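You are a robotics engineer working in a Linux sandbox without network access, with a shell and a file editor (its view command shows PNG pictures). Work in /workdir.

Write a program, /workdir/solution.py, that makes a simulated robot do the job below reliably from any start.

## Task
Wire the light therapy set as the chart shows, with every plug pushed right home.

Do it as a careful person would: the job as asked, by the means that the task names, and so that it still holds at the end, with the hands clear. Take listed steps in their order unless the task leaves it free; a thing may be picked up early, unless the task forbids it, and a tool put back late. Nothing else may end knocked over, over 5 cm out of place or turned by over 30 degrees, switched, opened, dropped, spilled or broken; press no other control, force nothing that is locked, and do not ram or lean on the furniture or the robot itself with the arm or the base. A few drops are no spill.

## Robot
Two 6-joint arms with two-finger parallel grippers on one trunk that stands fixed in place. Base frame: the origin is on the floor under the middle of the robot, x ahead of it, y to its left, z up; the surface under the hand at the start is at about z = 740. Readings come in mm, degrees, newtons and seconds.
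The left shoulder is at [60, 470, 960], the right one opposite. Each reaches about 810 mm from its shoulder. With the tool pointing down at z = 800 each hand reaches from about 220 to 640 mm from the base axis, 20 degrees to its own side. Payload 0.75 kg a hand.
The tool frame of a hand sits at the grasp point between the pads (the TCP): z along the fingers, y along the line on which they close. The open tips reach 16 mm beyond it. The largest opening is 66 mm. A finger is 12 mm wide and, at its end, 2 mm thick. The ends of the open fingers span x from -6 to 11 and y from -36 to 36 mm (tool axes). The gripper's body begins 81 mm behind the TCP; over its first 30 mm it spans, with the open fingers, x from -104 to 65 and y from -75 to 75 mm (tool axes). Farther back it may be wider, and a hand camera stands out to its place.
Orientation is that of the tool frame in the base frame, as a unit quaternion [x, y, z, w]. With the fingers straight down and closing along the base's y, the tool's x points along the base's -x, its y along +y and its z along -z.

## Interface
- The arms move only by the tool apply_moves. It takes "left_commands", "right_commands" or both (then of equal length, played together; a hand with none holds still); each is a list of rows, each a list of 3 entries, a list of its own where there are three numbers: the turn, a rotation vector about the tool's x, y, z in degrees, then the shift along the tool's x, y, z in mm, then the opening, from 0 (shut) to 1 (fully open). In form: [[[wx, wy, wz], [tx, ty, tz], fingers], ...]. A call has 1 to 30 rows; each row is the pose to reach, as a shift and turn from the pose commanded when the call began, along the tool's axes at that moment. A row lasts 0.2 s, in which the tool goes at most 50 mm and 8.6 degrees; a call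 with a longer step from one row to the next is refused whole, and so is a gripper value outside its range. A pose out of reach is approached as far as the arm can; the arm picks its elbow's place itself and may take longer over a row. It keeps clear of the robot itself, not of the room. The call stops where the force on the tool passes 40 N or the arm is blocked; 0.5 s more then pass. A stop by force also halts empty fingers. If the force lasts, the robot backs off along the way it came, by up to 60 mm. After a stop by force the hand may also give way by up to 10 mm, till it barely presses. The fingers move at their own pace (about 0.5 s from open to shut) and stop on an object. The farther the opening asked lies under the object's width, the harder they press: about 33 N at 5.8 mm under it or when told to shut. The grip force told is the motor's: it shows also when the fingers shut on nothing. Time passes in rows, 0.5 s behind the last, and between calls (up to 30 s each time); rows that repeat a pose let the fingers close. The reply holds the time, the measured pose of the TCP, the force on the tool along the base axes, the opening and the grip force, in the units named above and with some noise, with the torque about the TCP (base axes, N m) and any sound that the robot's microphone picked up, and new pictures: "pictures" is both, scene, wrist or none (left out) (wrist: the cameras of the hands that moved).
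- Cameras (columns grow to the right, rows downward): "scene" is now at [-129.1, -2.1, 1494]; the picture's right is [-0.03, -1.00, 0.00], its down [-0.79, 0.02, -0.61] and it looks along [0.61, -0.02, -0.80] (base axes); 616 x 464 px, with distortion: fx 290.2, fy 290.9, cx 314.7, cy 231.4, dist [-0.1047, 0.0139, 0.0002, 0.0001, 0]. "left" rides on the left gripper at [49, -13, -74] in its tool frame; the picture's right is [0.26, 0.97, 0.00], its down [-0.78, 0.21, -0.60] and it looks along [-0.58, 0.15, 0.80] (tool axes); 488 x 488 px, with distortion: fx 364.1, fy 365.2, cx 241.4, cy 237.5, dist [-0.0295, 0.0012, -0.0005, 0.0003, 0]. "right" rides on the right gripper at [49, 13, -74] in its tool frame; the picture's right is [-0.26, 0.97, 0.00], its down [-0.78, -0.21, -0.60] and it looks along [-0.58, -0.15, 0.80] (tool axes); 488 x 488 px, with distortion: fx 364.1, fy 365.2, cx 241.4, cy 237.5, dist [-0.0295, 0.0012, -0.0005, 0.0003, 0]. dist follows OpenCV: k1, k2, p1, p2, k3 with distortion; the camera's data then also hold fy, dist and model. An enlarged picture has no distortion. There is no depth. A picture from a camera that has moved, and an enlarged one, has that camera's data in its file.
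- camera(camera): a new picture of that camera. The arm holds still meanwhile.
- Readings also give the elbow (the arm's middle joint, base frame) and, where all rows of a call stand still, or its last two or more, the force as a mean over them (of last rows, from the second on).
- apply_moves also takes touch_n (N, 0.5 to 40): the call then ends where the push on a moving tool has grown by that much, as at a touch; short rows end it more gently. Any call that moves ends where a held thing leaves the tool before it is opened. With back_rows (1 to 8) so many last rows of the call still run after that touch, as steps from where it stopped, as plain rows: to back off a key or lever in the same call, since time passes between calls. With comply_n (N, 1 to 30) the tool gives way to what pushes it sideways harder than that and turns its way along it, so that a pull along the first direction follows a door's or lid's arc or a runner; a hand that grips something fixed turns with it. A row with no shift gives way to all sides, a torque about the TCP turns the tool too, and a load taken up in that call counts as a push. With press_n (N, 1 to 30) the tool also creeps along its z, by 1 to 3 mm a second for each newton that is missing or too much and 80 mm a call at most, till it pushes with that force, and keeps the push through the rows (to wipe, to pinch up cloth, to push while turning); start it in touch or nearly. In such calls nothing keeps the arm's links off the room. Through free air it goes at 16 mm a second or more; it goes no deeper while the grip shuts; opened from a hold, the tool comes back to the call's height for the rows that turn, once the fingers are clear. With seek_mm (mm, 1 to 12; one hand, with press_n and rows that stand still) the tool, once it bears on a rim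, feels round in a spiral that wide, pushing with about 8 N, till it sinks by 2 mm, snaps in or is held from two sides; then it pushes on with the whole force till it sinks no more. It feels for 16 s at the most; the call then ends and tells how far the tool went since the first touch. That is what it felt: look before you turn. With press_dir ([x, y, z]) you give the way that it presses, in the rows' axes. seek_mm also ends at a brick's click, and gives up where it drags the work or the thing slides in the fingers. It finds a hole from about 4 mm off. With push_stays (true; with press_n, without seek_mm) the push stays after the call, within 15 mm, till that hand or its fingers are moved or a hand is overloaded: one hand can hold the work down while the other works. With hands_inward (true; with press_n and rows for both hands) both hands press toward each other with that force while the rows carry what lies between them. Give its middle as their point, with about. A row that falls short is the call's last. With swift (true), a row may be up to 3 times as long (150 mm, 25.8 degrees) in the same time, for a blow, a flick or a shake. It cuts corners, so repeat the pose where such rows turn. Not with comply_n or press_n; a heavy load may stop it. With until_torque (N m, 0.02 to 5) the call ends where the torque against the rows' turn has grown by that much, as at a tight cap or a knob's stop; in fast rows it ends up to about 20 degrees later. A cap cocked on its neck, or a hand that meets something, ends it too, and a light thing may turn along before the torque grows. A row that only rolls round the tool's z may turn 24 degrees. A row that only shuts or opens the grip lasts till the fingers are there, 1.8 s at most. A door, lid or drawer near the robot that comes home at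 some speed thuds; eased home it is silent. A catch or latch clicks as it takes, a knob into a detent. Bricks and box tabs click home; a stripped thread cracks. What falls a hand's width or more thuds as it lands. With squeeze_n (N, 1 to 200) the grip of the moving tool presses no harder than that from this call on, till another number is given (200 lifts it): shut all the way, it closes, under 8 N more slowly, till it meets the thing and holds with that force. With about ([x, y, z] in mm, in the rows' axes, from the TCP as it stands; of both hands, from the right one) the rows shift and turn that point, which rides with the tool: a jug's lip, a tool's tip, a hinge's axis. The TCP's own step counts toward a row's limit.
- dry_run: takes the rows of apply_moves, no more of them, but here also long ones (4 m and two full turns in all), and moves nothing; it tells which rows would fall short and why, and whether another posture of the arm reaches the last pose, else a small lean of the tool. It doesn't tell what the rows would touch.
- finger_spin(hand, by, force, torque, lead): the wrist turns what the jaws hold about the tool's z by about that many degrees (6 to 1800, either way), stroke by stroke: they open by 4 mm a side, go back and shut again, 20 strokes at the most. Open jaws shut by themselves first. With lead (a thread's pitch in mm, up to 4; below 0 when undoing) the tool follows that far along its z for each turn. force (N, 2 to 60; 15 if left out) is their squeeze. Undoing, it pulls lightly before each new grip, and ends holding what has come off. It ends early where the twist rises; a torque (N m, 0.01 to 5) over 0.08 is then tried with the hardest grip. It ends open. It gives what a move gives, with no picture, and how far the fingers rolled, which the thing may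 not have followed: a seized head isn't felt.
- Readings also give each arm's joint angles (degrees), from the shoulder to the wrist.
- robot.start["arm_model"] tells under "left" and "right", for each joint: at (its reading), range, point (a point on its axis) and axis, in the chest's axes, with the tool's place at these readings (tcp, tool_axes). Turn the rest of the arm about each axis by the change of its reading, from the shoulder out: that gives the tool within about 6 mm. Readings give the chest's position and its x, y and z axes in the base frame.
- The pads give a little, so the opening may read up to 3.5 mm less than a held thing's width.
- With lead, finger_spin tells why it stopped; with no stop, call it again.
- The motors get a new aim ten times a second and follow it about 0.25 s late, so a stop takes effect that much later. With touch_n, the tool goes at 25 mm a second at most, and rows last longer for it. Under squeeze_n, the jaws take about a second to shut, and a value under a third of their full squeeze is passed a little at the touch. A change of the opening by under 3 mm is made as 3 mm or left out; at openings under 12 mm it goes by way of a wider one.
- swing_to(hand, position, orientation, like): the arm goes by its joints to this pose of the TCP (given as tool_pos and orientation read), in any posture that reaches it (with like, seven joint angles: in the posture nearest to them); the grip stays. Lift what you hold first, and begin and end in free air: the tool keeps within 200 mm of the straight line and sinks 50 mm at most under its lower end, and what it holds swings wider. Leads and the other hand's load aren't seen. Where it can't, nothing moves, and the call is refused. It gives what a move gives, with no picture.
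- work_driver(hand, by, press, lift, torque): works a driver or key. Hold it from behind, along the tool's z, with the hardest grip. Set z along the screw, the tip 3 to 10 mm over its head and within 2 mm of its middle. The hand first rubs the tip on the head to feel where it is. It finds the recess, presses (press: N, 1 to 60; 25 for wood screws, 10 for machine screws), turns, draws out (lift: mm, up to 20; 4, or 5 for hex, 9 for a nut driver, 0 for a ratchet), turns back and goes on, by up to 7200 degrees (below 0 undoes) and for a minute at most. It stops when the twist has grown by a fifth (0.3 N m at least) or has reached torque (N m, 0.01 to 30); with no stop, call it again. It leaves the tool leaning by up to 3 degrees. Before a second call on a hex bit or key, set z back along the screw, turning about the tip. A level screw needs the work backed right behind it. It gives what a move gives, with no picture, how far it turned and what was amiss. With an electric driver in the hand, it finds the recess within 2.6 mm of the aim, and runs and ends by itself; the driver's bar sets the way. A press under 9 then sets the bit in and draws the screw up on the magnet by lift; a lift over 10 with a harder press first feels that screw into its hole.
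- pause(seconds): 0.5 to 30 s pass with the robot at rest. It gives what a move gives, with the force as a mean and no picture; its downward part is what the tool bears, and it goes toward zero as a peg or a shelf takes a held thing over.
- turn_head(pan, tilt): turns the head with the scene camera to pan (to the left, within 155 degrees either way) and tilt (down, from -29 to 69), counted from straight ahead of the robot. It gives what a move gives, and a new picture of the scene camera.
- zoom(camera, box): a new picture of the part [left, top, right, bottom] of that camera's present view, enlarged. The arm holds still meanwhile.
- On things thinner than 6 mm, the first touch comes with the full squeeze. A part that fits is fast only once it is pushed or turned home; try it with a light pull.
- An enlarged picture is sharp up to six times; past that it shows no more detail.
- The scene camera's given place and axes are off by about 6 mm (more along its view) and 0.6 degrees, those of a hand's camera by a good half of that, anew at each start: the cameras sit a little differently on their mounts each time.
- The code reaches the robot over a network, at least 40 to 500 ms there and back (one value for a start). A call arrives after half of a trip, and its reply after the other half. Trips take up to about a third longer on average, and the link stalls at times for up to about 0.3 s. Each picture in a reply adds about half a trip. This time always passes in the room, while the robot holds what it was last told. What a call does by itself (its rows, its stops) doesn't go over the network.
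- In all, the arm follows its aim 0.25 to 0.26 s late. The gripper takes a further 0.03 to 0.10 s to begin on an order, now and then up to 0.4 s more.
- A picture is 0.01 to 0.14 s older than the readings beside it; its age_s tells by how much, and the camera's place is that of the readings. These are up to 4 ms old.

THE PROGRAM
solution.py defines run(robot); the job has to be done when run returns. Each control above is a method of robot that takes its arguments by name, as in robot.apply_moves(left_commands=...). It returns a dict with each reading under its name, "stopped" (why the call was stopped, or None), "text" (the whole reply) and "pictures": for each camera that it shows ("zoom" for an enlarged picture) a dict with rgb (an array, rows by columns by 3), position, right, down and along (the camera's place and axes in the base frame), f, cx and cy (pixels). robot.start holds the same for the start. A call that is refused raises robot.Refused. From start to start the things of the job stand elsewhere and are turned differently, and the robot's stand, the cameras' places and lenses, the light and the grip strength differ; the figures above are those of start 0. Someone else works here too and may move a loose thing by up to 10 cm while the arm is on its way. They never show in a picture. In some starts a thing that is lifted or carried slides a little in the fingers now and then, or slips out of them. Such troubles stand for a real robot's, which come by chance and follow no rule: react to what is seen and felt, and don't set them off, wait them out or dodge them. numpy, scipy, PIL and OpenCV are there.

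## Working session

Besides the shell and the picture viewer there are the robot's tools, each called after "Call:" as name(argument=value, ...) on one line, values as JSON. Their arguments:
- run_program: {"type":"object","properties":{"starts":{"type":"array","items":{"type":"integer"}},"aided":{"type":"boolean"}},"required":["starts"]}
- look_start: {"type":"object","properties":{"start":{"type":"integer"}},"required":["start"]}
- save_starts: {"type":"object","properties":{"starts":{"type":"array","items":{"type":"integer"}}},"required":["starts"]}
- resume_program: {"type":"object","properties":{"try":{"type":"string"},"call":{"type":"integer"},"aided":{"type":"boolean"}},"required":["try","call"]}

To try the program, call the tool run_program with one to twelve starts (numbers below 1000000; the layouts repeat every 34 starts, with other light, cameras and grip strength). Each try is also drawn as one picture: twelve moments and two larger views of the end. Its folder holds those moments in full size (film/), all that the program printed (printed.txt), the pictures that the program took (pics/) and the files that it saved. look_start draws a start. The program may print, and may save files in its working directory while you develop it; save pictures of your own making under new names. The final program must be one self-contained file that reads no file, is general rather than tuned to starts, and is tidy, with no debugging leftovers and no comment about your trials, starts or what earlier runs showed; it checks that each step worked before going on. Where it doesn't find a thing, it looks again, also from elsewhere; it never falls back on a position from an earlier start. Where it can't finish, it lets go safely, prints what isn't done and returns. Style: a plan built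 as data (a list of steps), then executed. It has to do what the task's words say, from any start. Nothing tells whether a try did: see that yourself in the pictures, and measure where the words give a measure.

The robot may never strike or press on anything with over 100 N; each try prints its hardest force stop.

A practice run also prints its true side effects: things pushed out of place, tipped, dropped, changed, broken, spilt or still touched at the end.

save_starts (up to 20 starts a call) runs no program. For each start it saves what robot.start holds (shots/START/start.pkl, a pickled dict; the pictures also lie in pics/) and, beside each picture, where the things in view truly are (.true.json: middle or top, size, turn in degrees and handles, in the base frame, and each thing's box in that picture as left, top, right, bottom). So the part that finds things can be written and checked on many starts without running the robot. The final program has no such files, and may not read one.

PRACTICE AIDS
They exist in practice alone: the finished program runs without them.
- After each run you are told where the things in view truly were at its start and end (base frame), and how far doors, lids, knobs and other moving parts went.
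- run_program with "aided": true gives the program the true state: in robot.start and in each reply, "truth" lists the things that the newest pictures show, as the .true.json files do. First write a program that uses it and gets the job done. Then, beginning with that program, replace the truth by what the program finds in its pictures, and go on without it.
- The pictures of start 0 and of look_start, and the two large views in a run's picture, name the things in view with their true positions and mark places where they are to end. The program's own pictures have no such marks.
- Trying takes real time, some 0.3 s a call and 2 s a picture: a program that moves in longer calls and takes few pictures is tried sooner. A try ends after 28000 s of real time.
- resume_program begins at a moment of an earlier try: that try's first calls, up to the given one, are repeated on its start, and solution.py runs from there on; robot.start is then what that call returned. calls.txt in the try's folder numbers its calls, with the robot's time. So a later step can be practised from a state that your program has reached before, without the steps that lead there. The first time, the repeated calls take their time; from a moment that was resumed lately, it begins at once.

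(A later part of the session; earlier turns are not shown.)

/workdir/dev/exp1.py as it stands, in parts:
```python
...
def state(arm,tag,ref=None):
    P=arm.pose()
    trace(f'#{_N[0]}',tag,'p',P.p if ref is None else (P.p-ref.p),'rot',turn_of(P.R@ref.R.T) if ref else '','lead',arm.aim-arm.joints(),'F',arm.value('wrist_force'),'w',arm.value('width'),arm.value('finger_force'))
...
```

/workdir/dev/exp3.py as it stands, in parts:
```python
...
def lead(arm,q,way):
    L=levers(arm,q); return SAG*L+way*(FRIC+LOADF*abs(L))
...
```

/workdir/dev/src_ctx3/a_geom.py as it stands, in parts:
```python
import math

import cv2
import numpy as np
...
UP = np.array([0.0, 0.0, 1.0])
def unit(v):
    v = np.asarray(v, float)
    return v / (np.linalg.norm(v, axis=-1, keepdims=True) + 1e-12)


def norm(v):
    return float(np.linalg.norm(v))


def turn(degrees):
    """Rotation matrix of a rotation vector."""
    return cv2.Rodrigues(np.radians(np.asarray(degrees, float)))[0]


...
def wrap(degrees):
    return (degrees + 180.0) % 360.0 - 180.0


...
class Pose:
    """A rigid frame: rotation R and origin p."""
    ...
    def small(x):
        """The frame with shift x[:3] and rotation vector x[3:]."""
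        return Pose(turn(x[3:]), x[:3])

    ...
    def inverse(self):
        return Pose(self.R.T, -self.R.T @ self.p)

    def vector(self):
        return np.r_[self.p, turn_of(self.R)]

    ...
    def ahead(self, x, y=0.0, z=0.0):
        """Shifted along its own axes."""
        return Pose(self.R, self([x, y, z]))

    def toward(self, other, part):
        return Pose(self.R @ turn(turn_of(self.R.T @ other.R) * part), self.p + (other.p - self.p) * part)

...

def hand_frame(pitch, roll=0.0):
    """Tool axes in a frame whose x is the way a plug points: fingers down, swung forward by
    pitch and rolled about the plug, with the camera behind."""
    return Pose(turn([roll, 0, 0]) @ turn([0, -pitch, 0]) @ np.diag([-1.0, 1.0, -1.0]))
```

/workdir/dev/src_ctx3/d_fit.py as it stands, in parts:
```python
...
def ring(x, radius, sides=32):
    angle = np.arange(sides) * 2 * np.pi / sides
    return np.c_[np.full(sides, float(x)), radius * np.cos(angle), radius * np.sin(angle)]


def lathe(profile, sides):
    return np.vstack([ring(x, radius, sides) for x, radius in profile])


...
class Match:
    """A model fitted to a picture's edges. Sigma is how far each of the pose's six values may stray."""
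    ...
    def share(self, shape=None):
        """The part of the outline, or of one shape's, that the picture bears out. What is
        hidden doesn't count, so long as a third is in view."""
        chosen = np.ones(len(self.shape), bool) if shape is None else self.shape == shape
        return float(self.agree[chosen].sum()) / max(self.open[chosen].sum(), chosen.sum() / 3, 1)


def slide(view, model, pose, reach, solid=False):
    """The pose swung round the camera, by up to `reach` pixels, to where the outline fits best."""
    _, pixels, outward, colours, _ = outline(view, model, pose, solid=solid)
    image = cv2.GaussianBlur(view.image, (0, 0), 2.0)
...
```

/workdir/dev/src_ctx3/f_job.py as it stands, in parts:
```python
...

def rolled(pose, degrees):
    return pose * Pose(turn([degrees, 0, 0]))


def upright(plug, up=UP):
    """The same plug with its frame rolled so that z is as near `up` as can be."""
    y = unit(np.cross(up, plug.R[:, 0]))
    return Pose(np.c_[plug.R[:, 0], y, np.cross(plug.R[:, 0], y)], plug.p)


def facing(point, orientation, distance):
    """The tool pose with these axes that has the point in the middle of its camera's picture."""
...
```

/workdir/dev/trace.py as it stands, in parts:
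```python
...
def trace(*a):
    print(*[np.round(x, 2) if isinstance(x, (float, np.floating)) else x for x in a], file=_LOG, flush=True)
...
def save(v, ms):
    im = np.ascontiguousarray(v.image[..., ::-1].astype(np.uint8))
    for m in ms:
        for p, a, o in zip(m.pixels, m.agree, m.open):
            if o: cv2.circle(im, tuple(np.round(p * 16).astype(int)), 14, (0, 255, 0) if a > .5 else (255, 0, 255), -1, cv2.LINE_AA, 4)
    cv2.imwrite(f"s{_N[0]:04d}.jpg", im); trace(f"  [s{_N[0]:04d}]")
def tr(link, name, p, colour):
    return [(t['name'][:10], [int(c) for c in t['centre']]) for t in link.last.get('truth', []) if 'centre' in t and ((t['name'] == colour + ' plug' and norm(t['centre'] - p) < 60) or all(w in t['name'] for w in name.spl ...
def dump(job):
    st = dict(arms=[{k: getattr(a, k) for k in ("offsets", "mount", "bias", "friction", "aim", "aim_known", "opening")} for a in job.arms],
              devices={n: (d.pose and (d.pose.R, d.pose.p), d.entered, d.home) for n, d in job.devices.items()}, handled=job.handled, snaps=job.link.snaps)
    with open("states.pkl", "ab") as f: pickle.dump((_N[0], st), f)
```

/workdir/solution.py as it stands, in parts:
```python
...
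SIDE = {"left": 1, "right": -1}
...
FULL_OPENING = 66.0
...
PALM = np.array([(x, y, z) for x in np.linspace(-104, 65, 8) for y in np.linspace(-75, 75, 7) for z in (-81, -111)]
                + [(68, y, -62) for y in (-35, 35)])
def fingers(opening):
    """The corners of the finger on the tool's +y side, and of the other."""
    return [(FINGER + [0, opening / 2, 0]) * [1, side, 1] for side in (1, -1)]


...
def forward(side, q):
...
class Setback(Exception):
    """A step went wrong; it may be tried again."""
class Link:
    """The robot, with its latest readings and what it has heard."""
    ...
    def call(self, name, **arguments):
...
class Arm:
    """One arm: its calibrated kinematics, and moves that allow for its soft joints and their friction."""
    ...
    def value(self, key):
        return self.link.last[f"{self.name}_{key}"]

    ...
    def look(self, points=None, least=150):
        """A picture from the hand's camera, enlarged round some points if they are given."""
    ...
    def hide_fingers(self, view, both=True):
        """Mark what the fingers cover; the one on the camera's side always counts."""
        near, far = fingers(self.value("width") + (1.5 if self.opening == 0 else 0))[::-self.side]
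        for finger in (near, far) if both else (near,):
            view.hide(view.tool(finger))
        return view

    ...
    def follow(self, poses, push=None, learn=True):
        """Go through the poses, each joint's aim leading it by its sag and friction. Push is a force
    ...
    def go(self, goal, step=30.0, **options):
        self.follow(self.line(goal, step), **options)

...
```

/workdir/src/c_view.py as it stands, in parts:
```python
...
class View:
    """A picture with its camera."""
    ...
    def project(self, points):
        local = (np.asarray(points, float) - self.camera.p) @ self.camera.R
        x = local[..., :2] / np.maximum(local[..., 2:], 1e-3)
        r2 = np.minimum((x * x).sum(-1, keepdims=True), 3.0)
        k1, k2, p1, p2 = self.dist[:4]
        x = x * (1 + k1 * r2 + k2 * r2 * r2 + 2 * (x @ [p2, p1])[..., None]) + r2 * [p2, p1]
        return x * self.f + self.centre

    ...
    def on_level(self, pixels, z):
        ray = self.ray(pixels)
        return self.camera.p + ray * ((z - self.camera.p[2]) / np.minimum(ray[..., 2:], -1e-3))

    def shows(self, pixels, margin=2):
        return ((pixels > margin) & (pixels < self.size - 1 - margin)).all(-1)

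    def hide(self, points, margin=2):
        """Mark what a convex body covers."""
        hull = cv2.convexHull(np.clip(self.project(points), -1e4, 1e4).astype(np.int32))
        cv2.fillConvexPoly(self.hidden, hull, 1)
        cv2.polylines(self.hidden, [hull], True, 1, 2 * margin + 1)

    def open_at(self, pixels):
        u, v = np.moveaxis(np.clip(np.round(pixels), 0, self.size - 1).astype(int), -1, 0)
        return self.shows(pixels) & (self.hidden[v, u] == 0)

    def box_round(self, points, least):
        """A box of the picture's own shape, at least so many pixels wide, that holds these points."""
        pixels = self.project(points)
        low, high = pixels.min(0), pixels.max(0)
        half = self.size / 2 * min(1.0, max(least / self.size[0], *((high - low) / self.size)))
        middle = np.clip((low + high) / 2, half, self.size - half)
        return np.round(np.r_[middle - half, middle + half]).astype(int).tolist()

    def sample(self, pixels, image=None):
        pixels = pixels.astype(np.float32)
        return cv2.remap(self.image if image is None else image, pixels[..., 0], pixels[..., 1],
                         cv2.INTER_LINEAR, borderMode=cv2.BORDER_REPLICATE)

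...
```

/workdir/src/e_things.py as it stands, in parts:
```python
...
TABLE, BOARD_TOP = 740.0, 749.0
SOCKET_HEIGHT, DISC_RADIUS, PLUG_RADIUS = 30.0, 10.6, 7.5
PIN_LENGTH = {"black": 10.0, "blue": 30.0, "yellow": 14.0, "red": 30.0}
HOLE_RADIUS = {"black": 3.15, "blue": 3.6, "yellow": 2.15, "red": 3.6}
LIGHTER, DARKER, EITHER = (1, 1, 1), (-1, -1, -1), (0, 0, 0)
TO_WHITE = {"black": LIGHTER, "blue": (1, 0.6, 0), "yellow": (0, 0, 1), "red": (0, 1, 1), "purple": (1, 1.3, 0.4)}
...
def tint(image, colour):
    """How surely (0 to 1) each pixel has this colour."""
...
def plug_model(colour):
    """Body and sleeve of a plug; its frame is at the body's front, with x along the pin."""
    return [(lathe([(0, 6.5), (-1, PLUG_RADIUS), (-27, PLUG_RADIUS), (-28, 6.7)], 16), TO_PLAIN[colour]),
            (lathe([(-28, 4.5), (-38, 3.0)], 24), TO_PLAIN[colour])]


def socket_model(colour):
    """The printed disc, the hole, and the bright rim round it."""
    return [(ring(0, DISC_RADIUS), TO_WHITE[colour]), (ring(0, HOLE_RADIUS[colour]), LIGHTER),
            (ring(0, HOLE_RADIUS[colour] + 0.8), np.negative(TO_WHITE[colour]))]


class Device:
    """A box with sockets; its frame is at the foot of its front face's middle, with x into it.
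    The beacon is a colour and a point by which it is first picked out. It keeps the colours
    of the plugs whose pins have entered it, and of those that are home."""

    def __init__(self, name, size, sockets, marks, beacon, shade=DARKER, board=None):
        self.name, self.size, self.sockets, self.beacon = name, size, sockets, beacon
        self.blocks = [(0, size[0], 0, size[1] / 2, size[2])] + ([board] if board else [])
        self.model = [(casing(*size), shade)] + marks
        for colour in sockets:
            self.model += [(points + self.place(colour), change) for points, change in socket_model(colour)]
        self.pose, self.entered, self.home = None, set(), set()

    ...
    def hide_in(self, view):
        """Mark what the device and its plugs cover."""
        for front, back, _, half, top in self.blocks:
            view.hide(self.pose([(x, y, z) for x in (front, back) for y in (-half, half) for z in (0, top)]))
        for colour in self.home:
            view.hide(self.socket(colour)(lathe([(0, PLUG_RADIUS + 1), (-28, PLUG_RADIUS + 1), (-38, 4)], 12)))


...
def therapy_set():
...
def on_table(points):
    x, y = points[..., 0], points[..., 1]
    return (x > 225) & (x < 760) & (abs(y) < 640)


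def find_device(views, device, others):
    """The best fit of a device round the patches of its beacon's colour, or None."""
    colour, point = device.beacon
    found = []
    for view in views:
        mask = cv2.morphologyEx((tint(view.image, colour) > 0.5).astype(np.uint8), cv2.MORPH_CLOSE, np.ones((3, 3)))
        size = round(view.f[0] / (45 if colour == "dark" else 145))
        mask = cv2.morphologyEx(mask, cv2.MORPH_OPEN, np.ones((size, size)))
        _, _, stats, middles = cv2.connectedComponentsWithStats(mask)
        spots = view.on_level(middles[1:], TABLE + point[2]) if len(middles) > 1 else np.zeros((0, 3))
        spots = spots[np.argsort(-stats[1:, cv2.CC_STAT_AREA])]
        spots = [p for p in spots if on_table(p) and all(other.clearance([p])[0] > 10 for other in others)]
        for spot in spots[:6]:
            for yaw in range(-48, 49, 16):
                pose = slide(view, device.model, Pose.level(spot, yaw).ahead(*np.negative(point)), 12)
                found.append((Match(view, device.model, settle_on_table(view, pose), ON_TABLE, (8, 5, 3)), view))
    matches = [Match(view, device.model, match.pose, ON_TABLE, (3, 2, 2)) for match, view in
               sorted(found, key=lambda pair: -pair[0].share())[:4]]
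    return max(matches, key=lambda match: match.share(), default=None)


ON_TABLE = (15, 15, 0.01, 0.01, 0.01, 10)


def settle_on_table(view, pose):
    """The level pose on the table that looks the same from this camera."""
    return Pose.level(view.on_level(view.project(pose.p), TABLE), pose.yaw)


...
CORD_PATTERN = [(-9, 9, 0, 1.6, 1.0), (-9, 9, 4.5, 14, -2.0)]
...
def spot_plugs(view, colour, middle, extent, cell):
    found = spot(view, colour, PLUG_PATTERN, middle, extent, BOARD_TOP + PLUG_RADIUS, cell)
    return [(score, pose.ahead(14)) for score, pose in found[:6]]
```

View /workdir/dev/m.png

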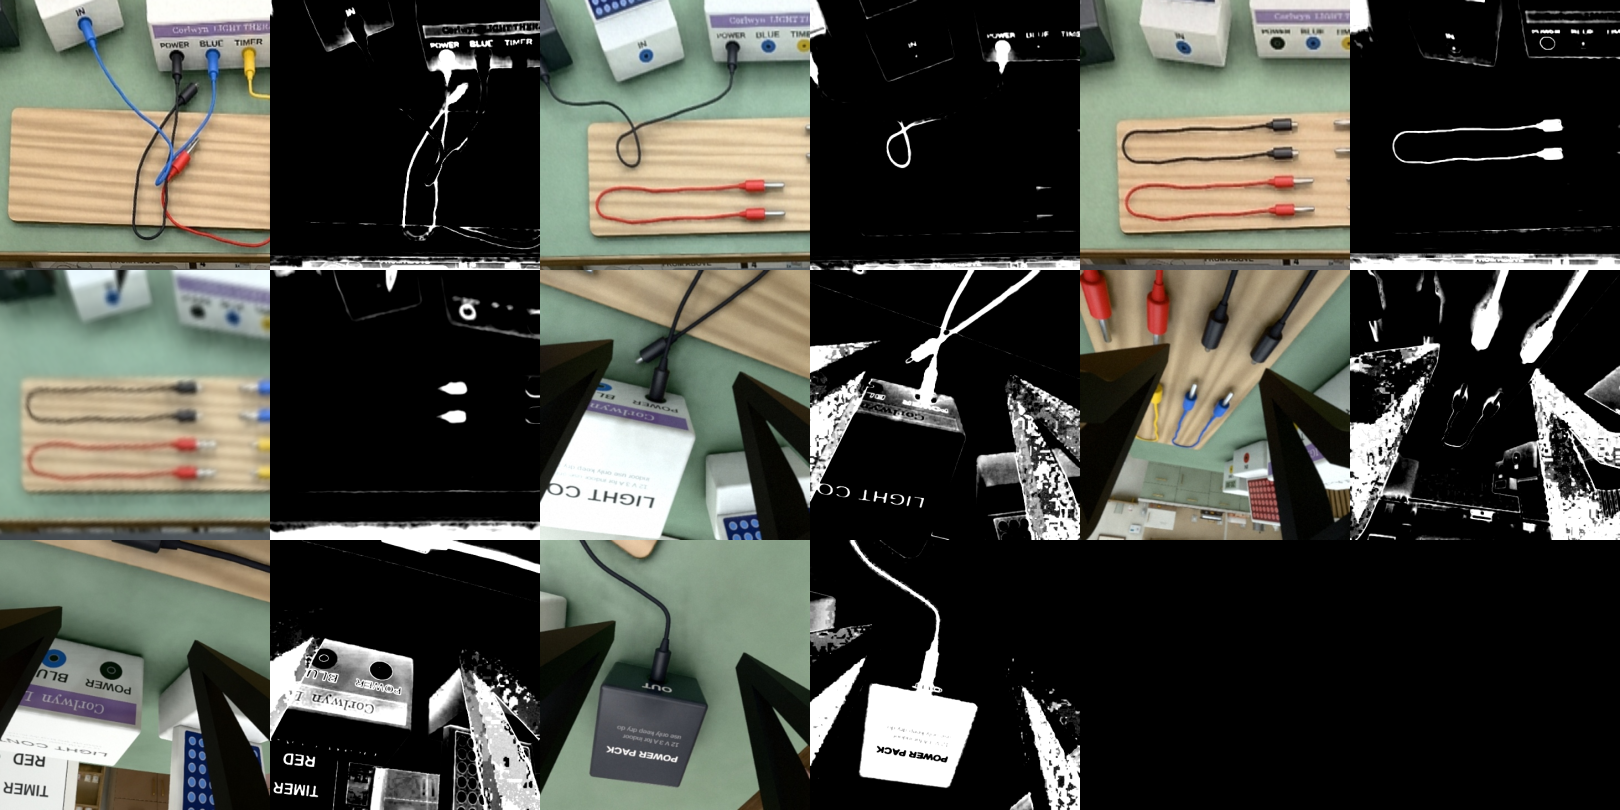

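```bash
cd /workdir && rm src/f_job.py && python3 - <<'EOF'
p='src/c_view.py'; s=open(p).read()
s=s.replace('''    def shows(self, pixels''','''    def scale(self):
        """Pixels to the millimetre on the table, in the middle of the picture."""
        return self.f[0] / norm(self.on_level(self.size / 2, TABLE) - self.camera.p)

    def shows(self, pixels''')
open(p,'w').write(s)
p='src/e_things.py'; s=open(p).read()
s=s.replace('size = round(view.f[0] / (45 if colour == "dark" else 145))','size = max(round(view.scale() * (21 if colour == "dark" else 6.5)), 2)')
s=s.replace('''pose = slide(view, device.model, Pose.level(spot, yaw).ahead(*np.negative(point)), 12)''','''pose = slide(view, device.model, Pose.level(place, yaw).ahead(*np.negative(point)), 16)''')
s=s.replace('''        spots = view.on_level(middles[1:], TABLE + point[2]) if len(middles) > 1 else np.zeros((0, 3))
        spots = spots[np.argsort(-stats[1:, cv2.CC_STAT_AREA])]
        spots = [p for p in spots if on_table(p) and all(other.clearance([p])[0] > 10 for other in others)]
        for spot in spots[:6]:
''','''        places = [view.on_level(middles[k + 1], TABLE + point[2]) for k in np.argsort(-stats[1:, cv2.CC_STAT_AREA])]
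        places = [p for p in places if on_table(p) and all(other.clearance([p])[0] > 10 for other in others)]
        for place in places[:5]:
''')
s=s.replace('''    return max(matches, key=lambda match: match.share(), default=None)


ON_TABLE = (15, 15, 0.01, 0.01, 0.01, 10)
''','''    return max(matches, key=Match.support, default=None)


def track_device(views, device):
    """The best fit of a device near where it last stood."""
    guess = Pose.level([*device.pose.p[:2], TABLE], device.pose.yaw)
    return max((Match(view, device.model, settle_on_table(view, slide(view, device.model, guess, 16)), ON_TABLE, (6, 4, 2, 2))
                for view in views), key=Match.support)
''')
s=s.replace('''               sorted(found, key=lambda pair: -pair[0].share())[:4]]''','''               sorted(found, key=lambda pair: -pair[0].support())[:4]]''')
s=s.replace('''LIGHTER, DARKER, EITHER =''','''ON_TABLE = (15, 15, 0.01, 0.01, 0.01, 10)  # how far a device may lie from a first guess
LIGHTER, DARKER, EITHER =''')
s=s.replace('''    The beacon is a colour and a point by which it is first picked out. It keeps the colours
    of the plugs whose pins have entered it, and of those that are home."""''','''    The beacon is a colour and a point by which it is first picked out. It keeps the colours of
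    the plugs whose pins have entered it and of those that are home, and how far pushes have slid it."""''')
s=s.replace("self.pose, self.entered, self.home = None, set(), set()","self.pose, self.best_fit, self.entered, self.home, self.slid = None, 0.0, set(), set(), 0.0")
s+='''

def match_plug(view, colour, pose, sigma, reach):
    """Fit a plug near a pose, trying its facets in several positions."""
    model = plug_model(colour)
    start = slide(view, model, pose, reach, solid=True)
    rough = Match(view, model, start, sigma, (14, 10, 6, 4), solid=True, prior=pose)
    return max((Match(view, model, rolled(rough.pose, roll), sigma, (4, 3, 2, 2), solid=True, prior=rolled(pose, roll))
                for roll in (-7.5, 0, 7.5)), key=lambda match: match.share(0))


def share_of(colour, view, points):
    """How much of a patch of points has this colour."""
    return float(tint(view.sample(view.project(points)[None]), colour).mean())
'''
open(p,'w').write(s)
p='src/d_fit.py'; s=open(p).read()
s=s.replace('''chosen.sum() / 3, 1)
''','''chosen.sum() / 3, 1)

    def support(self):
        """The part of the whole outline, hidden or not, that the picture bears out."""
        return float(self.agree.mean())
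''')
open(p,'w').write(s)
p='src/a_geom.py'; s=open(p).read()
s=s.replace('''def hand_frame(''','''def rolled(pose, degrees):
    return pose * Pose(turn([degrees, 0, 0]))


def upright(pose, up=UP):
    """The same pose, rolled about its x so that its z is as near `up` as can be."""
    y = unit(np.cross(up, pose.R[:, 0]))
    return Pose(np.c_[pose.R[:, 0], y, np.cross(pose.R[:, 0], y)], pose.p)


def hand_frame(''')
s=s.replace('''    def toward(self''','''    def turned(self, degrees):
        """Turned about its own z."""
        return Pose(self.R @ turn([0, 0, degrees]), self.p)

    def toward(self''')
s=s.replace("import math\n","import math\nfrom collections import namedtuple\n")
open(p,'w').write(s)
EOF
cat > src/f_bench.py <<'EOF'


class Bench:
    """The devices on the table, and the latest pictures of it."""

    def __init__(self):
        self.devices, self.views = therapy_set(), []

    def room(self, points):
        """How near these points come to a device or to a plug that is home."""
        return min((device.clearance(points).min() for device in self.devices.values() if device.pose), default=math.inf)

    def masked(self, view):
        for device in self.devices.values():
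            device.hide_in(view)
        return view

    def locate(self, views):
        """Bring the devices' places up to date; gives the names of those that aren't seen."""
        placed = []
        for device in self.devices.values():
            matches = [track_device(views, device)] if device.pose else []
            if not matches or matches[0].share() < 0.8 * device.best_fit:
                matches += filter(None, [find_device(views, device, placed)])
            match = max(matches, key=Match.support, default=None)
            trace("survey", device.name, len(matches), match and (match.pose.p, round(match.pose.yaw, 1), round(match.share(), 2)))
            if match and match.share() > 0.38:
                device.pose, device.best_fit = match.pose, max(match.share(), 0.9 * device.best_fit)
                placed.append(device)
        return [name for name, device in self.devices.items() if device not in placed]

    def loose_plugs(self, colour):
        """The plugs of one colour that the pictures show lying about, with their scores, surest first."""
        found = []
        for view in self.views:
            for score, pose in spot_plugs(view, colour, (470, 0), (250, 620), 1.5):
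                if self.room([pose.ahead(-14, 0, -5).p]) > -5:
                    match = Match(view, plug_model(colour), pose, (3, 3, 0.1, 0.1, 0.1, 8), (3, 2, 2), solid=True)
                    found.append((score + 0.3 * match.share(0), match.pose))
        plugs = []
        for score, pose in sorted(found, key=lambda pair: -pair[0]):
            if score > 0.75 and all(norm(pose([-14, 0, 0]) - other([-14, 0, 0])) > 13 for _, other in plugs):
                trace("  candidate", colour, score, pose.p, pose.yaw)
                plugs.append((score, pose))
        return [(score, pose) for score, pose in plugs[:2] if score > plugs[0][0] - 0.2]

    def free_spots(self, colour):
        """Places and headings at which a plug can be laid on flat, bare ground, with their clutter."""
        grid = np.dstack([*np.meshgrid(np.arange(230, 560, 2.0), np.arange(-400, 400, 2.0), indexing="ij"),
                          np.full((165, 400), BOARD_TOP)])
        image = np.zeros(grid.shape, np.float32)
        for view in reversed(self.views):
            pixels = view.project(grid)
            image[view.open_at(pixels)] = view.sample(pixels)[view.open_at(pixels)]
        clutter = np.max([tint(image, "dark" if shade == "black" else shade) * (0.5 if shade == colour else 1)
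                          for shade in PIN_LENGTH], axis=0)
        wood = tint(image, "wooden")
        patch = np.array([(x, y, 0) for x in range(-44, int(PIN_LENGTH[colour]) + 8, 2) for y in range(-20, 21, 2)])
        for x, y, yaw in itertools.product(range(300, 500, 15), range(-240, 241, 20), range(-90, 91, 30)):
            points = Pose.level([x, y, BOARD_TOP], yaw)(patch)
            i, j = np.clip(np.round((points[:, :2] - grid[0, 0, :2]) / 2).astype(int), 0, [164, 399]).T
            on_board = wood[i, j].mean()
            cost = 60 * clutter[i, j].mean() + 15 * min(on_board, 1 - on_board)
            if cost < 6 and self.room(points[::7]) > 15:
                yield cost, Pose.level([x, y, (BOARD_TOP if on_board > 0.5 else TABLE) + PLUG_RADIUS], yaw)


def cord_spots(view, colour, middle, extent, cell):
    """Poses at which a cord of this colour lies by itself, with how unsure it is what it lies on."""
    for _, rough in spot(view, colour, CORD_PATTERN, middle, extent, BOARD_TOP, cell):
        on_board = share_of("wooden", view, rough([(x, y, 0) for x in (-8, 0, 8) for y in (-13, -8, 8, 13)]))
        level = (BOARD_TOP if on_board > 0.5 else TABLE) + CORD_RADIUS
        yield min(on_board, 1 - on_board), Pose(rough.R, view.on_level(view.project(rough.p), level))
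EOF
sed -i 's/^SOCKET_HEIGHT, DISC_RADIUS, PLUG_RADIUS = 30.0, 10.6, 7.5/SOCKET_HEIGHT, DISC_RADIUS, PLUG_RADIUS, CORD_RADIUS = 30.0, 10.6, 7.5, 2.0/' src/e_things.py
sed -i 's/^import math$/import itertools\nimport math/' src/a_geom.py
cat > src/g_plan.py <<'EOF'


# ---------------------------------------------------------------- choosing grips

GRIP_BACK = 17.0  # from the front of a plug's body to where the fingers hold it
PICK_OPENING = 21.0
PITCHES, ROLLS = range(5, 51, 5), range(-32, 33, 8)
TWIST = 16.0  # how far a plug is rolled to either side while it is pushed
CORD_REACH = 390.0

Way = namedtuple("Way", "effort arm pitch roll")


def tips_under(pitch, depth):
    """The tool at a pitch, with the lowest edge of its fingertips so deep under the origin."""
    tilt = math.radians(pitch)
    return hand_frame(pitch).ahead(0, 0, -16 - (6 * abs(math.sin(tilt)) - depth) / math.cos(tilt))


def plug_grip(pitch):
    """The tool in the frame of a lying plug, with the fingertips just clear of what it lies on."""
    return tips_under(pitch, PLUG_RADIUS - 0.7).moved([-GRIP_BACK, 0, 0])


def cord_grip(pitch):
    """The tool in the frame of a lying cord, with the fingertips brushing what it lies on."""
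    return tips_under(pitch, CORD_RADIUS + 0.8)


def facing(point, yaw, pitch, roll, distance):
    """The tool pose that has a point in the middle of its camera's picture."""
    return (Pose.level(point, yaw) * hand_frame(pitch, roll)).ahead(*(np.array([0.62, 0, -0.78]) * distance - [49, 0, -74]))


class Planner:
    """Weighs poses of the hands for the arms' reach and for the room round them."""

    def __init__(self, arms, bench):
        self.arms, self.bench = arms, bench

    def clearance(self, tool, opening):
        """The hand's distance from the nearest device, or its body's from the board."""
        points = tool(np.vstack([PALM, *fingers(opening), *[(f[:4] + f[4:]) / 2 for f in fingers(opening)]]))
        return min(self.bench.room(points), points[:len(PALM), 2].min() - BOARD_TOP)

    def effort(self, arm, tools, opening=PICK_OPENING):
        """How awkward the worst of these poses is; infinite if one of them can't be taken."""
        strain = max(arm.strain(tool) for tool in tools)
        if strain == math.inf:
            return strain
        room = min(self.clearance(tool, opening) for tool in tools)
        return math.inf if room < 3 else strain + (max(10 - room, 0) / 4) ** 2

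    def pick_effort(self, arm, tool):
        return self.effort(arm, [tool, tool.ahead(0, 0, -60), tool.moved([0, 0, 50])])

    def insert_effort(self, arm, socket, colour, grip, roll):
        home = rolled(socket, roll)
        tools = [home.ahead(-PIN_LENGTH[colour] - 45) * grip, (home * grip).ahead(0, 0, -45)]
        tools += [rolled(home.ahead(3), twist) * grip for twist in (-0.7 * TWIST, 0.7 * TWIST)]
        return self.effort(arm, tools) + (roll / 25) ** 2

    def vantage(self, arms, point, yaw, pitches, distance):
        """The arm and pose from which a hand's camera most easily faces a point."""
        stances = [(arm, facing(point, yaw - swing * arm.side, pitch, 0, distance))
                   for pitch in pitches for swing in (0, 15, -15, 30, 45) for arm in arms]
        efforts = [max(self.effort(arm, [tool], FULL_OPENING), 1) for arm, tool in stances]
        if min(efforts) == math.inf:
            raise Setback("no hand's camera can be brought to face the place")
        return stances[int(np.argmin(efforts))]

    def ways_in(self, socket, colour):
        """The ways of holding a plug with which it can be put into a socket, easiest first."""
        ways = []
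        for arm, pitch in itertools.product(self.arms, PITCHES):
            effort, roll = min((self.insert_effort(arm, socket, colour, plug_grip(pitch), roll), roll) for roll in ROLLS)
            if effort < math.inf:
                ways.append(Way(effort + ((pitch - 22) / 15) ** 2, arm, pitch, roll))
        return sorted(ways, key=lambda way: way.effort)

    def best_way(self, plug, ways):
        """The easiest of these ways once taking up the plug is counted in."""
        return min((way._replace(effort=way.effort + self.pick_effort(way.arm, plug * plug_grip(way.pitch))) for way in ways),
                   key=lambda way: way.effort)

    def ferry(self, colour, plugs, ways):
        """The arm, plug, pitch and spot for laying a plug where one of the ways can take it, or None."""
        takes = [(self.pick_effort(arm, plug * plug_grip(pitch)) + ((pitch - 20) / 30) ** 2, arm, plug, pitch)
                 for arm in self.arms for plug in plugs for pitch in range(-30, 51, 10)]
        takes = sorted((take for take in takes if take[0] < math.inf), key=lambda take: take[0])[:8]
        if not takes:
            return None
        anchors = [device.socket(colour).p for device in self.bench.devices.values() if colour in device.entered]
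        least, best = math.inf, None
        for cost, place in sorted(self.bench.free_spots(colour), key=lambda pair: pair[0]):
            if cost + ways[0].effort > least or any(norm(place.p - anchor) > CORD_REACH for anchor in anchors):
                continue
            cost += max(self.best_way(place.turned(yaw), ways[:3]).effort for yaw in (-20, 20))
            for effort, arm, plug, pitch in takes:
                total = cost + effort + norm(place.p - plug.p) / 100 + abs(wrap(place.yaw - plug.yaw)) / 60
                if total < least and (total := total + self.pick_effort(arm, place * plug_grip(pitch))) < least:
                    least, best = total, (arm, plug, pitch, place)
        return best

    def haul(self, colour, plug, socket):
        """The arm, cord pose, pitch and shift for drawing a lead into the open: by the cord behind
        a plug that can't be taken or, failing that, by the cord nearest to the table's edge."""
        holds = []
        for view in self.bench.views:
            for doubt, cord in cord_spots(view, colour, (400, 0), (155, 500), 1.5):
                holds.append((10 * doubt + 12 + abs(cord.p[0] - 265) / 10, cord, np.array([max(490 - cord.p[0], 60), 0, 0])))
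                if plug:
                    x, y, _ = plug.inverse()(cord.p)
                    askew = abs(math.sin(math.radians(cord.yaw - plug.yaw)))
                    end = plug([-60, 0, 0]) + [0, np.clip(socket.p[1] - plug.p[1], -40, 40), 0]
                    shift = np.array([np.clip(end[0], 310, 420), end[1], plug.p[2]]) - plug.p
                    holds.append((10 * doubt + abs(x + 70) / 25 + abs(y) / 10 + 3 * askew, cord, shift))
        options = []
        for cost, cord, shift in sorted(holds, key=lambda hold: hold[0])[:12]:
            for arm, yaw, pitch, part in itertools.product(self.arms, (0, 180), (0, 20, -20), (1, 0.75, 0.5)):
                tool = cord.turned(yaw) * cord_grip(pitch)
                effort = self.pick_effort(arm, tool) + self.effort(arm, [tool.moved(shift * part + 30 * UP)])
                options.append((cost + effort + abs(pitch) / 20 + 8 * (1 - part), arm, cord.turned(yaw), pitch, shift * part))
        cost, *best = min(options, key=lambda option: option[0], default=(math.inf,))
        if cost == math.inf:
            raise Setback(f"neither a {colour} plug nor its cord can be got hold of")
        return best
EOF
cat > src/h_cal.py <<'EOF'


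# ---------------------------------------------------------------- calibration

# Yaw, pitch, roll and distance of the left hand's camera; the right one's are their mirror images.
CONTROLLER_STANCES = [(0, 10, 0, 300), (-50, 20, 0, 270), (-25, 38, 0, 230), (0, 28, -22, 210), (0, 28, 22, 210),
                      (-15, 15, 0, 190), (15, 25, 15, 220)]
OUTER_STANCES = [(0, 0, 0, 250), (-30, 12, 0, 190), (20, 5, 20, 190)]


class Calibration:
    """Finds the offsets of an arm's joints and of its camera, from views of devices that stand still."""

    def __init__(self, arm, devices):
        self.arm, self.devices, self.sights, self.hands = arm, devices, [], []
        self.rough = self.places = [device.pose for device in devices]
        arm.offsets, arm.mount = np.zeros(6), np.zeros(6)

    def add(self, index):
        """Take a picture of one of the devices and, if it is made out, fit the offsets anew."""
        view, model = self.arm.look(), self.devices[index].model
        hand = Match(view, [(finger, LIGHTER) for finger in fingers(FULL_OPENING)], view.tool,
                     (3, 3, 3, 0.4, 0.4, 0.4), (16, 10, 5, 3, 2))
        self.arm.hide_fingers(view)
        start = slide(view, model, self.places[index], 70 if len(self.sights) < 2 else 40)
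        match = Match(view, model, start, (15, 15, 15, 5, 5, 5), (14, 10, 6, 4, 3, 2, 2))
        trace("cal", self.devices[index].name, round(match.share(), 2), (self.places[index].inverse() * match.pose).vector(), round(hand.share(), 2))
        if match.share() > 0.45:
            spread = np.linalg.inv(match.firmness + 1e-3 * np.eye(6)) + np.diag(np.square([0.5] * 3 + [0.2] * 3))
            weight = np.linalg.cholesky(np.linalg.inv(spread)).T
            self.sights.append((index, view.joints, view.camera.inverse() * match.pose, weight))
            self.hands.append((self.arm.lens * view.camera.inverse() * hand.pose).p)
            self.fit()

    def moved(self, x):
        return [place * Pose.level([dx, dy, 0], yaw) for place, (dx, dy, yaw) in zip(self.rough, x[12:].reshape(-1, 3))]

    def misses(self, x):
        arm, mount, places = self.arm, Pose.small(x[6:12]), self.moved(x)
        seen = [weight @ (places[index].inverse() * forward(arm.side, q + x[:6]) * mount * arm.lens * sight).vector()
                for index, q, sight, weight in self.sights]
        likely = [3] * 9 + [0.4] * 3 + [8, 8, 2] * len(places)
        return np.r_[np.ravel(seen), mount(np.median(self.hands, axis=0)) / 0.8, x / likely]

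    def fit(self):
        start = np.r_[self.arm.offsets, self.arm.mount, np.zeros(3 * len(self.devices))]
        fit = least_squares(self.misses, start, loss="soft_l1", f_scale=2)
        self.arm.offsets, self.arm.mount, self.places = fit.x[:6], fit.x[6:12], self.moved(fit.x)
        trace("   ", fit.x, round(fit.cost, 1))
EOF
cat > src/i_job.py <<'EOF'


# ---------------------------------------------------------------- plugging in

LIGHT_PUSH, FIRM_PUSH, CORD_SQUEEZE = 3.0, 12.0, 2.5
MOST_SLIDE = 30.0  # how far pushes may slide a device in all
HOME_GAP = 3.0  # a plug that seems to stand out by more than this isn't home
IN_HAND_VIEW = (6, 6, 4, 0.6, 0.6, 3)  # how far a device may lie from where a hand's camera expects it


class Plugging:
    """A held plug at its socket. The devices are light and slide before a straight push gets a plug
    home; rolling the plug to and fro takes up the pin's friction, so that a light push will do."""

    def __init__(self, planner, way, device, colour, held):
        self.planner, self.arm, self.roll, self.device, self.colour, self.held = planner, way.arm, way.roll, device, colour, held
        self.pin, self.snaps = PIN_LENGTH[colour], way.arm.link.snaps

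    def socket(self):
        return self.device.socket(self.colour)

    def tool(self, depth, twist=0.0):
        """The tool's pose with the pin's tip so deep in the socket."""
        return rolled(self.socket(), self.roll + twist).ahead(depth - self.pin) * self.held.inverse()

    def tip(self):
        return (self.socket().inverse() * self.arm.pose() * self.held)([self.pin, 0, 0])

    def snapped(self):
        return self.arm.link.snaps > self.snaps

    def show(self, tag):  # dev
        P = self.socket().inverse() * self.arm.pose() * self.held  # dev
        trace(f"#{_N[0]}", tag, "tip", self.tip(), "tilt", np.degrees(P.R[1:, 0]), "F", (self.device.pose.R.T @ self.arm.value("wrist_force")).round(0), tr(self.arm.link, self.device.name, self.socket().p, self.colour))  # dev

    def hide_hand(self, view):
        self.arm.hide_fingers(view)
        pin = lathe([(x, HOLE_RADIUS[self.colour] - 0.4) for x in (0, self.pin)], 12)
        for points in [pin] + [points for points, _ in plug_model(self.colour)]:
            view.hide((view.tool * self.held)(points))
        return view

    def sight(self, reach):
        """From one picture, measure how the plug sits in the fingers and where its socket is."""
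        arm, colour, socket, (body, sleeve) = self.arm, self.colour, self.socket(), plug_model(self.colour)
        if arm.value("width") < 9:
            raise Setback(f"the {colour} plug has slipped out of the fingers")
        view = arm.look(np.vstack([(arm.pose() * self.held)(sleeve[0]), socket(ring(0, DISC_RADIUS + reach / 5))]))
        arm.hide_fingers(view, both=False)
        sigma = (3, 1, 2, 8, 4, 0.5)
        fit = match_plug(view, colour, view.tool * self.held, sigma, 30)
        fit = Match(view, [(body[0], EITHER), sleeve], fit.pose, sigma, (4, 3, 2, 2), solid=True)
        held = upright(view.tool.inverse() * fit.pose, np.cross(view.tool.R.T @ fit.pose.R[:, 0], [0, 1, 0]))
        trace("sight plug", round(fit.share(0), 2), round(fit.share(1), 2), (self.held.inverse() * held).vector())
        if fit.share(0) < 0.3:
            save(view, [fit])  # dev
            raise Setback(f"the {colour} plug has shifted in the fingers")
        self.held, marks = held, socket_model(colour)
        start = slide(self.hide_hand(view), marks, socket, reach)
        match = Match(view, marks, start, (2, 3, 3, 0.01, 0.01, 0.01), (8, 5, 3, 2, 2), prior=socket)
        trace("sight socket", [round(float(match.share(k)), 2) for k in range(3)], (socket.inverse() * match.pose).p)
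        save(view, [fit, match])  # dev
        if match.share() < 0.3:
            raise Setback(f"the {self.device.name}'s socket is not where it was")
        self.device.pose = self.device.pose.moved(match.pose.p - socket.p)
        if self.planner.effort(arm, [self.tool(self.pin)], 15) == math.inf:
            raise Setback(f"the {colour} plug can't be pushed home as it is now held")

    def twist(self, push):
        """Roll the plug to one side, to the other and back under a steady push; gives how far it went."""
        depth, socket = self.tip()[0], self.socket()
        limits = [side * next((twist for twist in np.arange(TWIST, 6, -2) if self.planner.effort(
            self.arm, [self.tool(min(depth, self.pin), side * twist)], 15) < math.inf), 6) for side in (1, -1)]
        twists = np.interp(np.arange(1, 17), [0, 4, 12, 16], [0, *limits, 0])
        self.arm.follow([self.tool(depth + np.sign(push), twist) for twist in twists], push=(socket.R[:, 0] * push, socket.p))
        self.show(f"F={push} {limits[0]:.0f} {limits[1]:.0f}")  # dev
        return self.tip()[0] - depth

    def start_pin(self):
        """From before the socket, line the pin up with it and get it started."""
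        for aside in ((0, 0), (0, 0), (0, -1.3), (0, 1.3), (1.3, 0), (-1.3, 0)):
            self.arm.go(self.tool(-42).moved([0, 0, 7]), 10)
            self.sight(45)
            self.arm.go(self.tool(-26), 8)
            self.arm.go(self.tool(-19))
            self.sight(20)
            self.device.pose = self.device.pose.ahead(0, *aside)
            for depth in (-13, -8, -4):
                self.arm.go(self.tool(depth))
                self.show(f"at {depth}")  # dev
            self.arm.go(self.tool(2), learn=False)
            self.show("poke")  # dev
            for push in (LIGHT_PUSH - 1, LIGHT_PUSH, LIGHT_PUSH + 1):
                self.twist(push)
                if self.tip()[0] > 4:
                    self.device.entered.add(self.colour)
                    return
            self.twist(-LIGHT_PUSH - 1)
        raise Setback(f"the {self.colour} pin did not find the {self.device.name}'s socket")

    def watch(self):
        """How far behind its supposed place the device is seen to stand, past the fingers."""
        view = self.hide_hand(self.arm.look())
        match = Match(view, self.device.model, self.device.pose, (5, 1.5, 1, 0.2, 0.2, 1), (20, 14, 8, 4, 3, 2))
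        trace("watch", round(match.share(), 2), (self.socket().inverse() * match.pose.ahead(*self.device.place(self.colour))).vector())
        save(view, [match])  # dev
        return self.socket().inverse()(match.pose(self.device.place(self.colour)))[0] if match.share() > 0.3 else 0.0

    def push_home(self):
        """Twist on, with no more push than keeps the plug going and the device still, till it snaps in."""
        push, most, start, slid, depths = LIGHT_PUSH + 1, FIRM_PUSH, self.device.pose, 0.0, []
        for count in range(60):
            if self.snapped():
                break
            if count == 0 or push > 5 and count % 2 == 0:
                behind = self.watch()
                if behind > 2.5:
                    slid, self.device.slid = slid + behind, self.device.slid + behind
                    most = max(push - 1, LIGHT_PUSH + 2) if count else most
            _, aside, above = start.inverse()(self.device.pose([0, *self.tip()[1:] / 2]))
            self.device.pose = start.ahead(slid, aside, np.clip(above, -2, 2))
            depths.append(self.tip()[0])
            stalled = push >= most and len(depths) > 8 and depths[-1] < depths[-8] + 1
            if stalled or depths[-1] > self.pin + 10 or self.device.slid > MOST_SLIDE:
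                break
            went = self.twist(min(push, most))
            push = np.clip(push + (1.0 if went < 0.4 else 0.5 if went < 1.1 else 0 if went < 4 else -0.5), LIGHT_PUSH, most)


# ---------------------------------------------------------------- the job

class Job:
    def __init__(self, robot):
        self.link, self.bench = Link(robot), Bench()
        self.arms = [Arm(self.link, name) for name in SIDE]
        self.planner = Planner(self.arms, self.bench)
        self.scene = None  # the whole picture of the head's camera
        self.carried = None  # for a plug in a hand: how it is held, and where it lay
        self.handled, self.snags, self.ferries = set(), [], 0

    # -- getting about

    def travel(self, arm, goal, step=35.0):
        """Go to a pose along the lowest arch that clears the devices."""
        line = arm.line(goal, step)
        ends = min(self.planner.clearance(pose, arm.opening) for pose in (arm.pose(), goal))
        for height in (0, 30, 60, 100, 150):
            rises = np.minimum(2.5 * np.sin(np.linspace(0, np.pi, len(line) + 1)[1:]), 1) * height
            poses = [pose.moved(UP * rise) for pose, rise in zip(line, rises)]
            if min(self.planner.clearance(pose, arm.opening) for pose in poses) >= min(20, ends - 1):
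                break
        arm.follow(poses)

    def park(self, arm):
        rest = Pose(p=[250, 380 * arm.side, 1050]) * hand_frame(0)
        if norm(arm.pose().p - rest.p) > 40:
            if arm.pose().p[2] < TABLE + 90:
                arm.go(arm.pose().moved([0, 0, 50]), learn=False)
            arm.opening = FULL_OPENING
            self.travel(arm, rest, 42)
        if not arm.aim_known:
            arm.swing(rest)

    def withdraw(self):
        for arm in self.arms:
            self.park(arm)
        return True

    # -- looking

    def look_from(self, arm, tool):
        """A picture from one open hand, with the other out of its way."""
        self.park(next(other for other in self.arms if other is not arm))
        arm.opening = FULL_OPENING
        self.travel(arm, tool)
        return arm.hide_fingers(arm.look())

    def scan(self):
        """Pictures of the whole table from the hands, high above it."""
        views = [self.look_from(*self.planner.vantage([arm], [x, y * arm.side, TABLE], -20 * arm.side, (-15, -5, 5), 320))
                 for arm in self.arms for x, y in ((350, 300), (530, 300), (510, 70), (350, 70))]
        self.withdraw()
        return views

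    def survey(self):
        """With both arms out of the way, look the table over and bring the devices' places up to date."""
        self.withdraw()
        self.scene = self.scene or View(self.link.call("turn_head", pan=0, tilt=50)["pictures"]["scene"])
        boxes = [self.scene.box_round([(x, y + aside, z) for x, z in ((225, TABLE), (700, TABLE + 150)) for aside in (-170, 170)], 220)
                 for y in (370, 0, -370)]
        views = [View(self.link.call("zoom", camera="scene", box=box)["pictures"]["zoom"]) for box in boxes]
        missing = self.bench.locate(views) and self.bench.locate(views + self.scan())
        if missing:
            raise Setback(f"the {' and the '.join(missing)} can't be found")
        self.bench.views = [self.bench.masked(view) for view in views]
        return True

    def calibrate(self, hand):
        """Calibrate an arm on two devices; gives whether they stood still meanwhile."""
        self.survey()
        arm = next(arm for arm in self.arms if arm.name == hand)
        devices = [self.bench.devices[name] for name in ("controller", "power pack" if arm.side > 0 else "timer")]
        calibration = Calibration(arm, devices)
        for index, stances in enumerate((CONTROLLER_STANCES, OUTER_STANCES)):
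            place = calibration.rough[index]
            target = place([0, 0 if index else 30 * arm.side, 45])
            for yaw, pitch, roll, distance in stances:
                tools = [facing(target, place.yaw + (yaw - more) * arm.side, pitch + more / 3, roll * arm.side, distance)
                         for more in (0, 15, 30, -15)]
                tools = [tool for tool in tools if arm.strain(tool) < 4 and self.planner.clearance(tool, FULL_OPENING) > 25]
                if tools:
                    self.travel(arm, tools[0])
                    calibration.add(index)
        self.survey()
        still = all(norm((place.inverse() * device.pose).vector()) < 4 for place, device in zip(calibration.rough, devices))
        return still and len(calibration.sights) >= 4

    def inspect(self, arms, device, colour):
        """Look at a socket from close by with an empty hand and note just where its device stands.
        If a plug is seen in the socket, give how far it still stands out."""
        socket = device.socket(colour)
        pitches = (-15, -5, 5, 15, 25) if colour in device.entered else (15, 25, 5, 35)
        view = self.look_from(*self.planner.vantage(arms, socket.p, socket.yaw, pitches, 190))
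        match = Match(view, device.model, slide(view, device.model, device.pose, 40), IN_HAND_VIEW)
        trace("inspect", device.name, round(match.share(), 2), (device.pose.inverse() * match.pose).vector(), match.pose.p)
        if match.share() < 0.35:
            save(view, [match])  # dev
            raise Setback(f"the {device.name} is not where it was")
        device.pose = match.pose
        if colour not in device.entered:
            return None
        socket = device.socket(colour)
        fit = max((Match(view, plug_model(colour), socket.ahead(-gap), (3, 1, 1, 0.1, 3, 2), (6, 4, 3, 2, 2), solid=True)
                   for gap in np.arange(0, PIN_LENGTH[colour], 3.0)), key=lambda match: match.agree.sum())
        filled = share_of(colour, view, fit.pose([(x, y, 0) for x in range(-34, -10, 2) for y in (-2, 0, 2)]))
        trace("  gap", round(fit.share(), 2), round(filled, 2), (socket.inverse() * fit.pose).vector())
        save(view, [match, fit])  # dev
        return -socket.inverse()(fit.pose.p)[0] if fit.share() > 0.25 and fit.share() + filled > 0.8 else None

    def find_plugs(self, colour):
        """The loose plugs of a lead. Where the head's camera leaves a doubt, the hands look too."""
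        plugs = self.bench.loose_plugs(colour)
        if not plugs or plugs[0][0] < 1.0 or len(self.snags) > 1:
            self.bench.views += [self.bench.masked(view) for view in self.scan()]
            plugs = self.bench.loose_plugs(colour)
        return [pose for _, pose in plugs]

    # -- handling plugs and cords

    def pick(self, arm, colour, plug, pitch):
        """Take up a lying plug; gives its pose in the tool's frame. Till it is held, its place counts as a snag."""
        self.snags.append(plug.p)
        arm.opening = 50
        self.travel(arm, (plug * plug_grip(pitch)).ahead(0, 0, -65))
        view = self.bench.masked(arm.hide_fingers(arm.look()))
        guesses = [pose for _, pose in spot_plugs(view, colour, plug.p, (55, 55), 1.0)[:3]] + [plug]
        matches = [match_plug(view, colour, pose, (8, 8, 6, 8, 3, 12), 15) for pose in guesses]
        match = max(matches, key=lambda m: m.support() + m.share(0) - norm(m.pose.p - plug.p) / 100)
        trace("hover", [round(float(m.share(0)), 2) for m in matches], [round(m.support(), 2) for m in matches], match.pose.p, (plug.inverse() * upright(match.pose)).vector())
        if match.share(0) < 0.45:
            save(view, [match])  # dev
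            raise Setback(f"no {colour} plug is made out where one seemed to lie")
        plug = upright(match.pose)
        if self.planner.pick_effort(arm, plug * plug_grip(pitch)) == math.inf or self.bench.room([plug([-14, 0, 0])]) < 0:
            raise Setback(f"the {colour} plug lies out of this grip's reach")
        held = self.grasp(arm, colour, plug, pitch)
        self.carried = held, arm.pose() * held
        self.handled.add(colour)
        self.snags.clear()
        arm.go(arm.pose().moved([0, 0, 40]), 10)
        return held

    def grasp(self, arm, colour, plug, pitch):
        """From just above a plug: look at it closely, come down round it and shut the fingers."""
        grip = plug_grip(pitch)
        arm.opening = PICK_OPENING + 5
        arm.go((plug * grip).ahead(0, 0, -22), 15)
        view = arm.hide_fingers(arm.look(plug([[8, 0, 0], [-44, 0, 0]]), 170))
        match = match_plug(view, colour, plug, (4, 4, 3, 8, 2, 5), 40)
        trace("close", round(match.share(0), 2), match.pose.p, (plug.inverse() * upright(match.pose, plug.R[:, 2])).vector())
        save(view, [match])  # dev
        if match.share(0) < 0.4:
            raise Setback(f"the {colour} plug has moved")
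        plug = upright(match.pose, plug.R[:, 2])
        self.descend(arm, plug * grip)
        arm.grip(0)
        held = Pose(grip.inverse().R, arm.pose().inverse()(plug.p) * [1, 0, 1])
        trace("shut", arm.value("width"), held.p - grip.inverse().p)
        if not 11 < arm.value("width") < 16:
            raise Setback(f"the fingers did not shut on the {colour} plug alone")
        return held

    @staticmethod
    def descend(arm, tool):
        """Come down the last way to a grip, without pressing on anything that lies under the fingers."""
        arm.opening = PICK_OPENING
        for back in (14, 9):
            arm.go(tool.ahead(0, 0, -back), 8)
        for _ in range(3):
            short = tool.inverse()(arm.pose().p)[2]
            if short < -12.5:
                raise Setback("something lies under the fingers")
            arm.go(tool, 4, learn=False)
            trace("down", short, arm.pose().p - tool.p, arm.value("wrist_force"))
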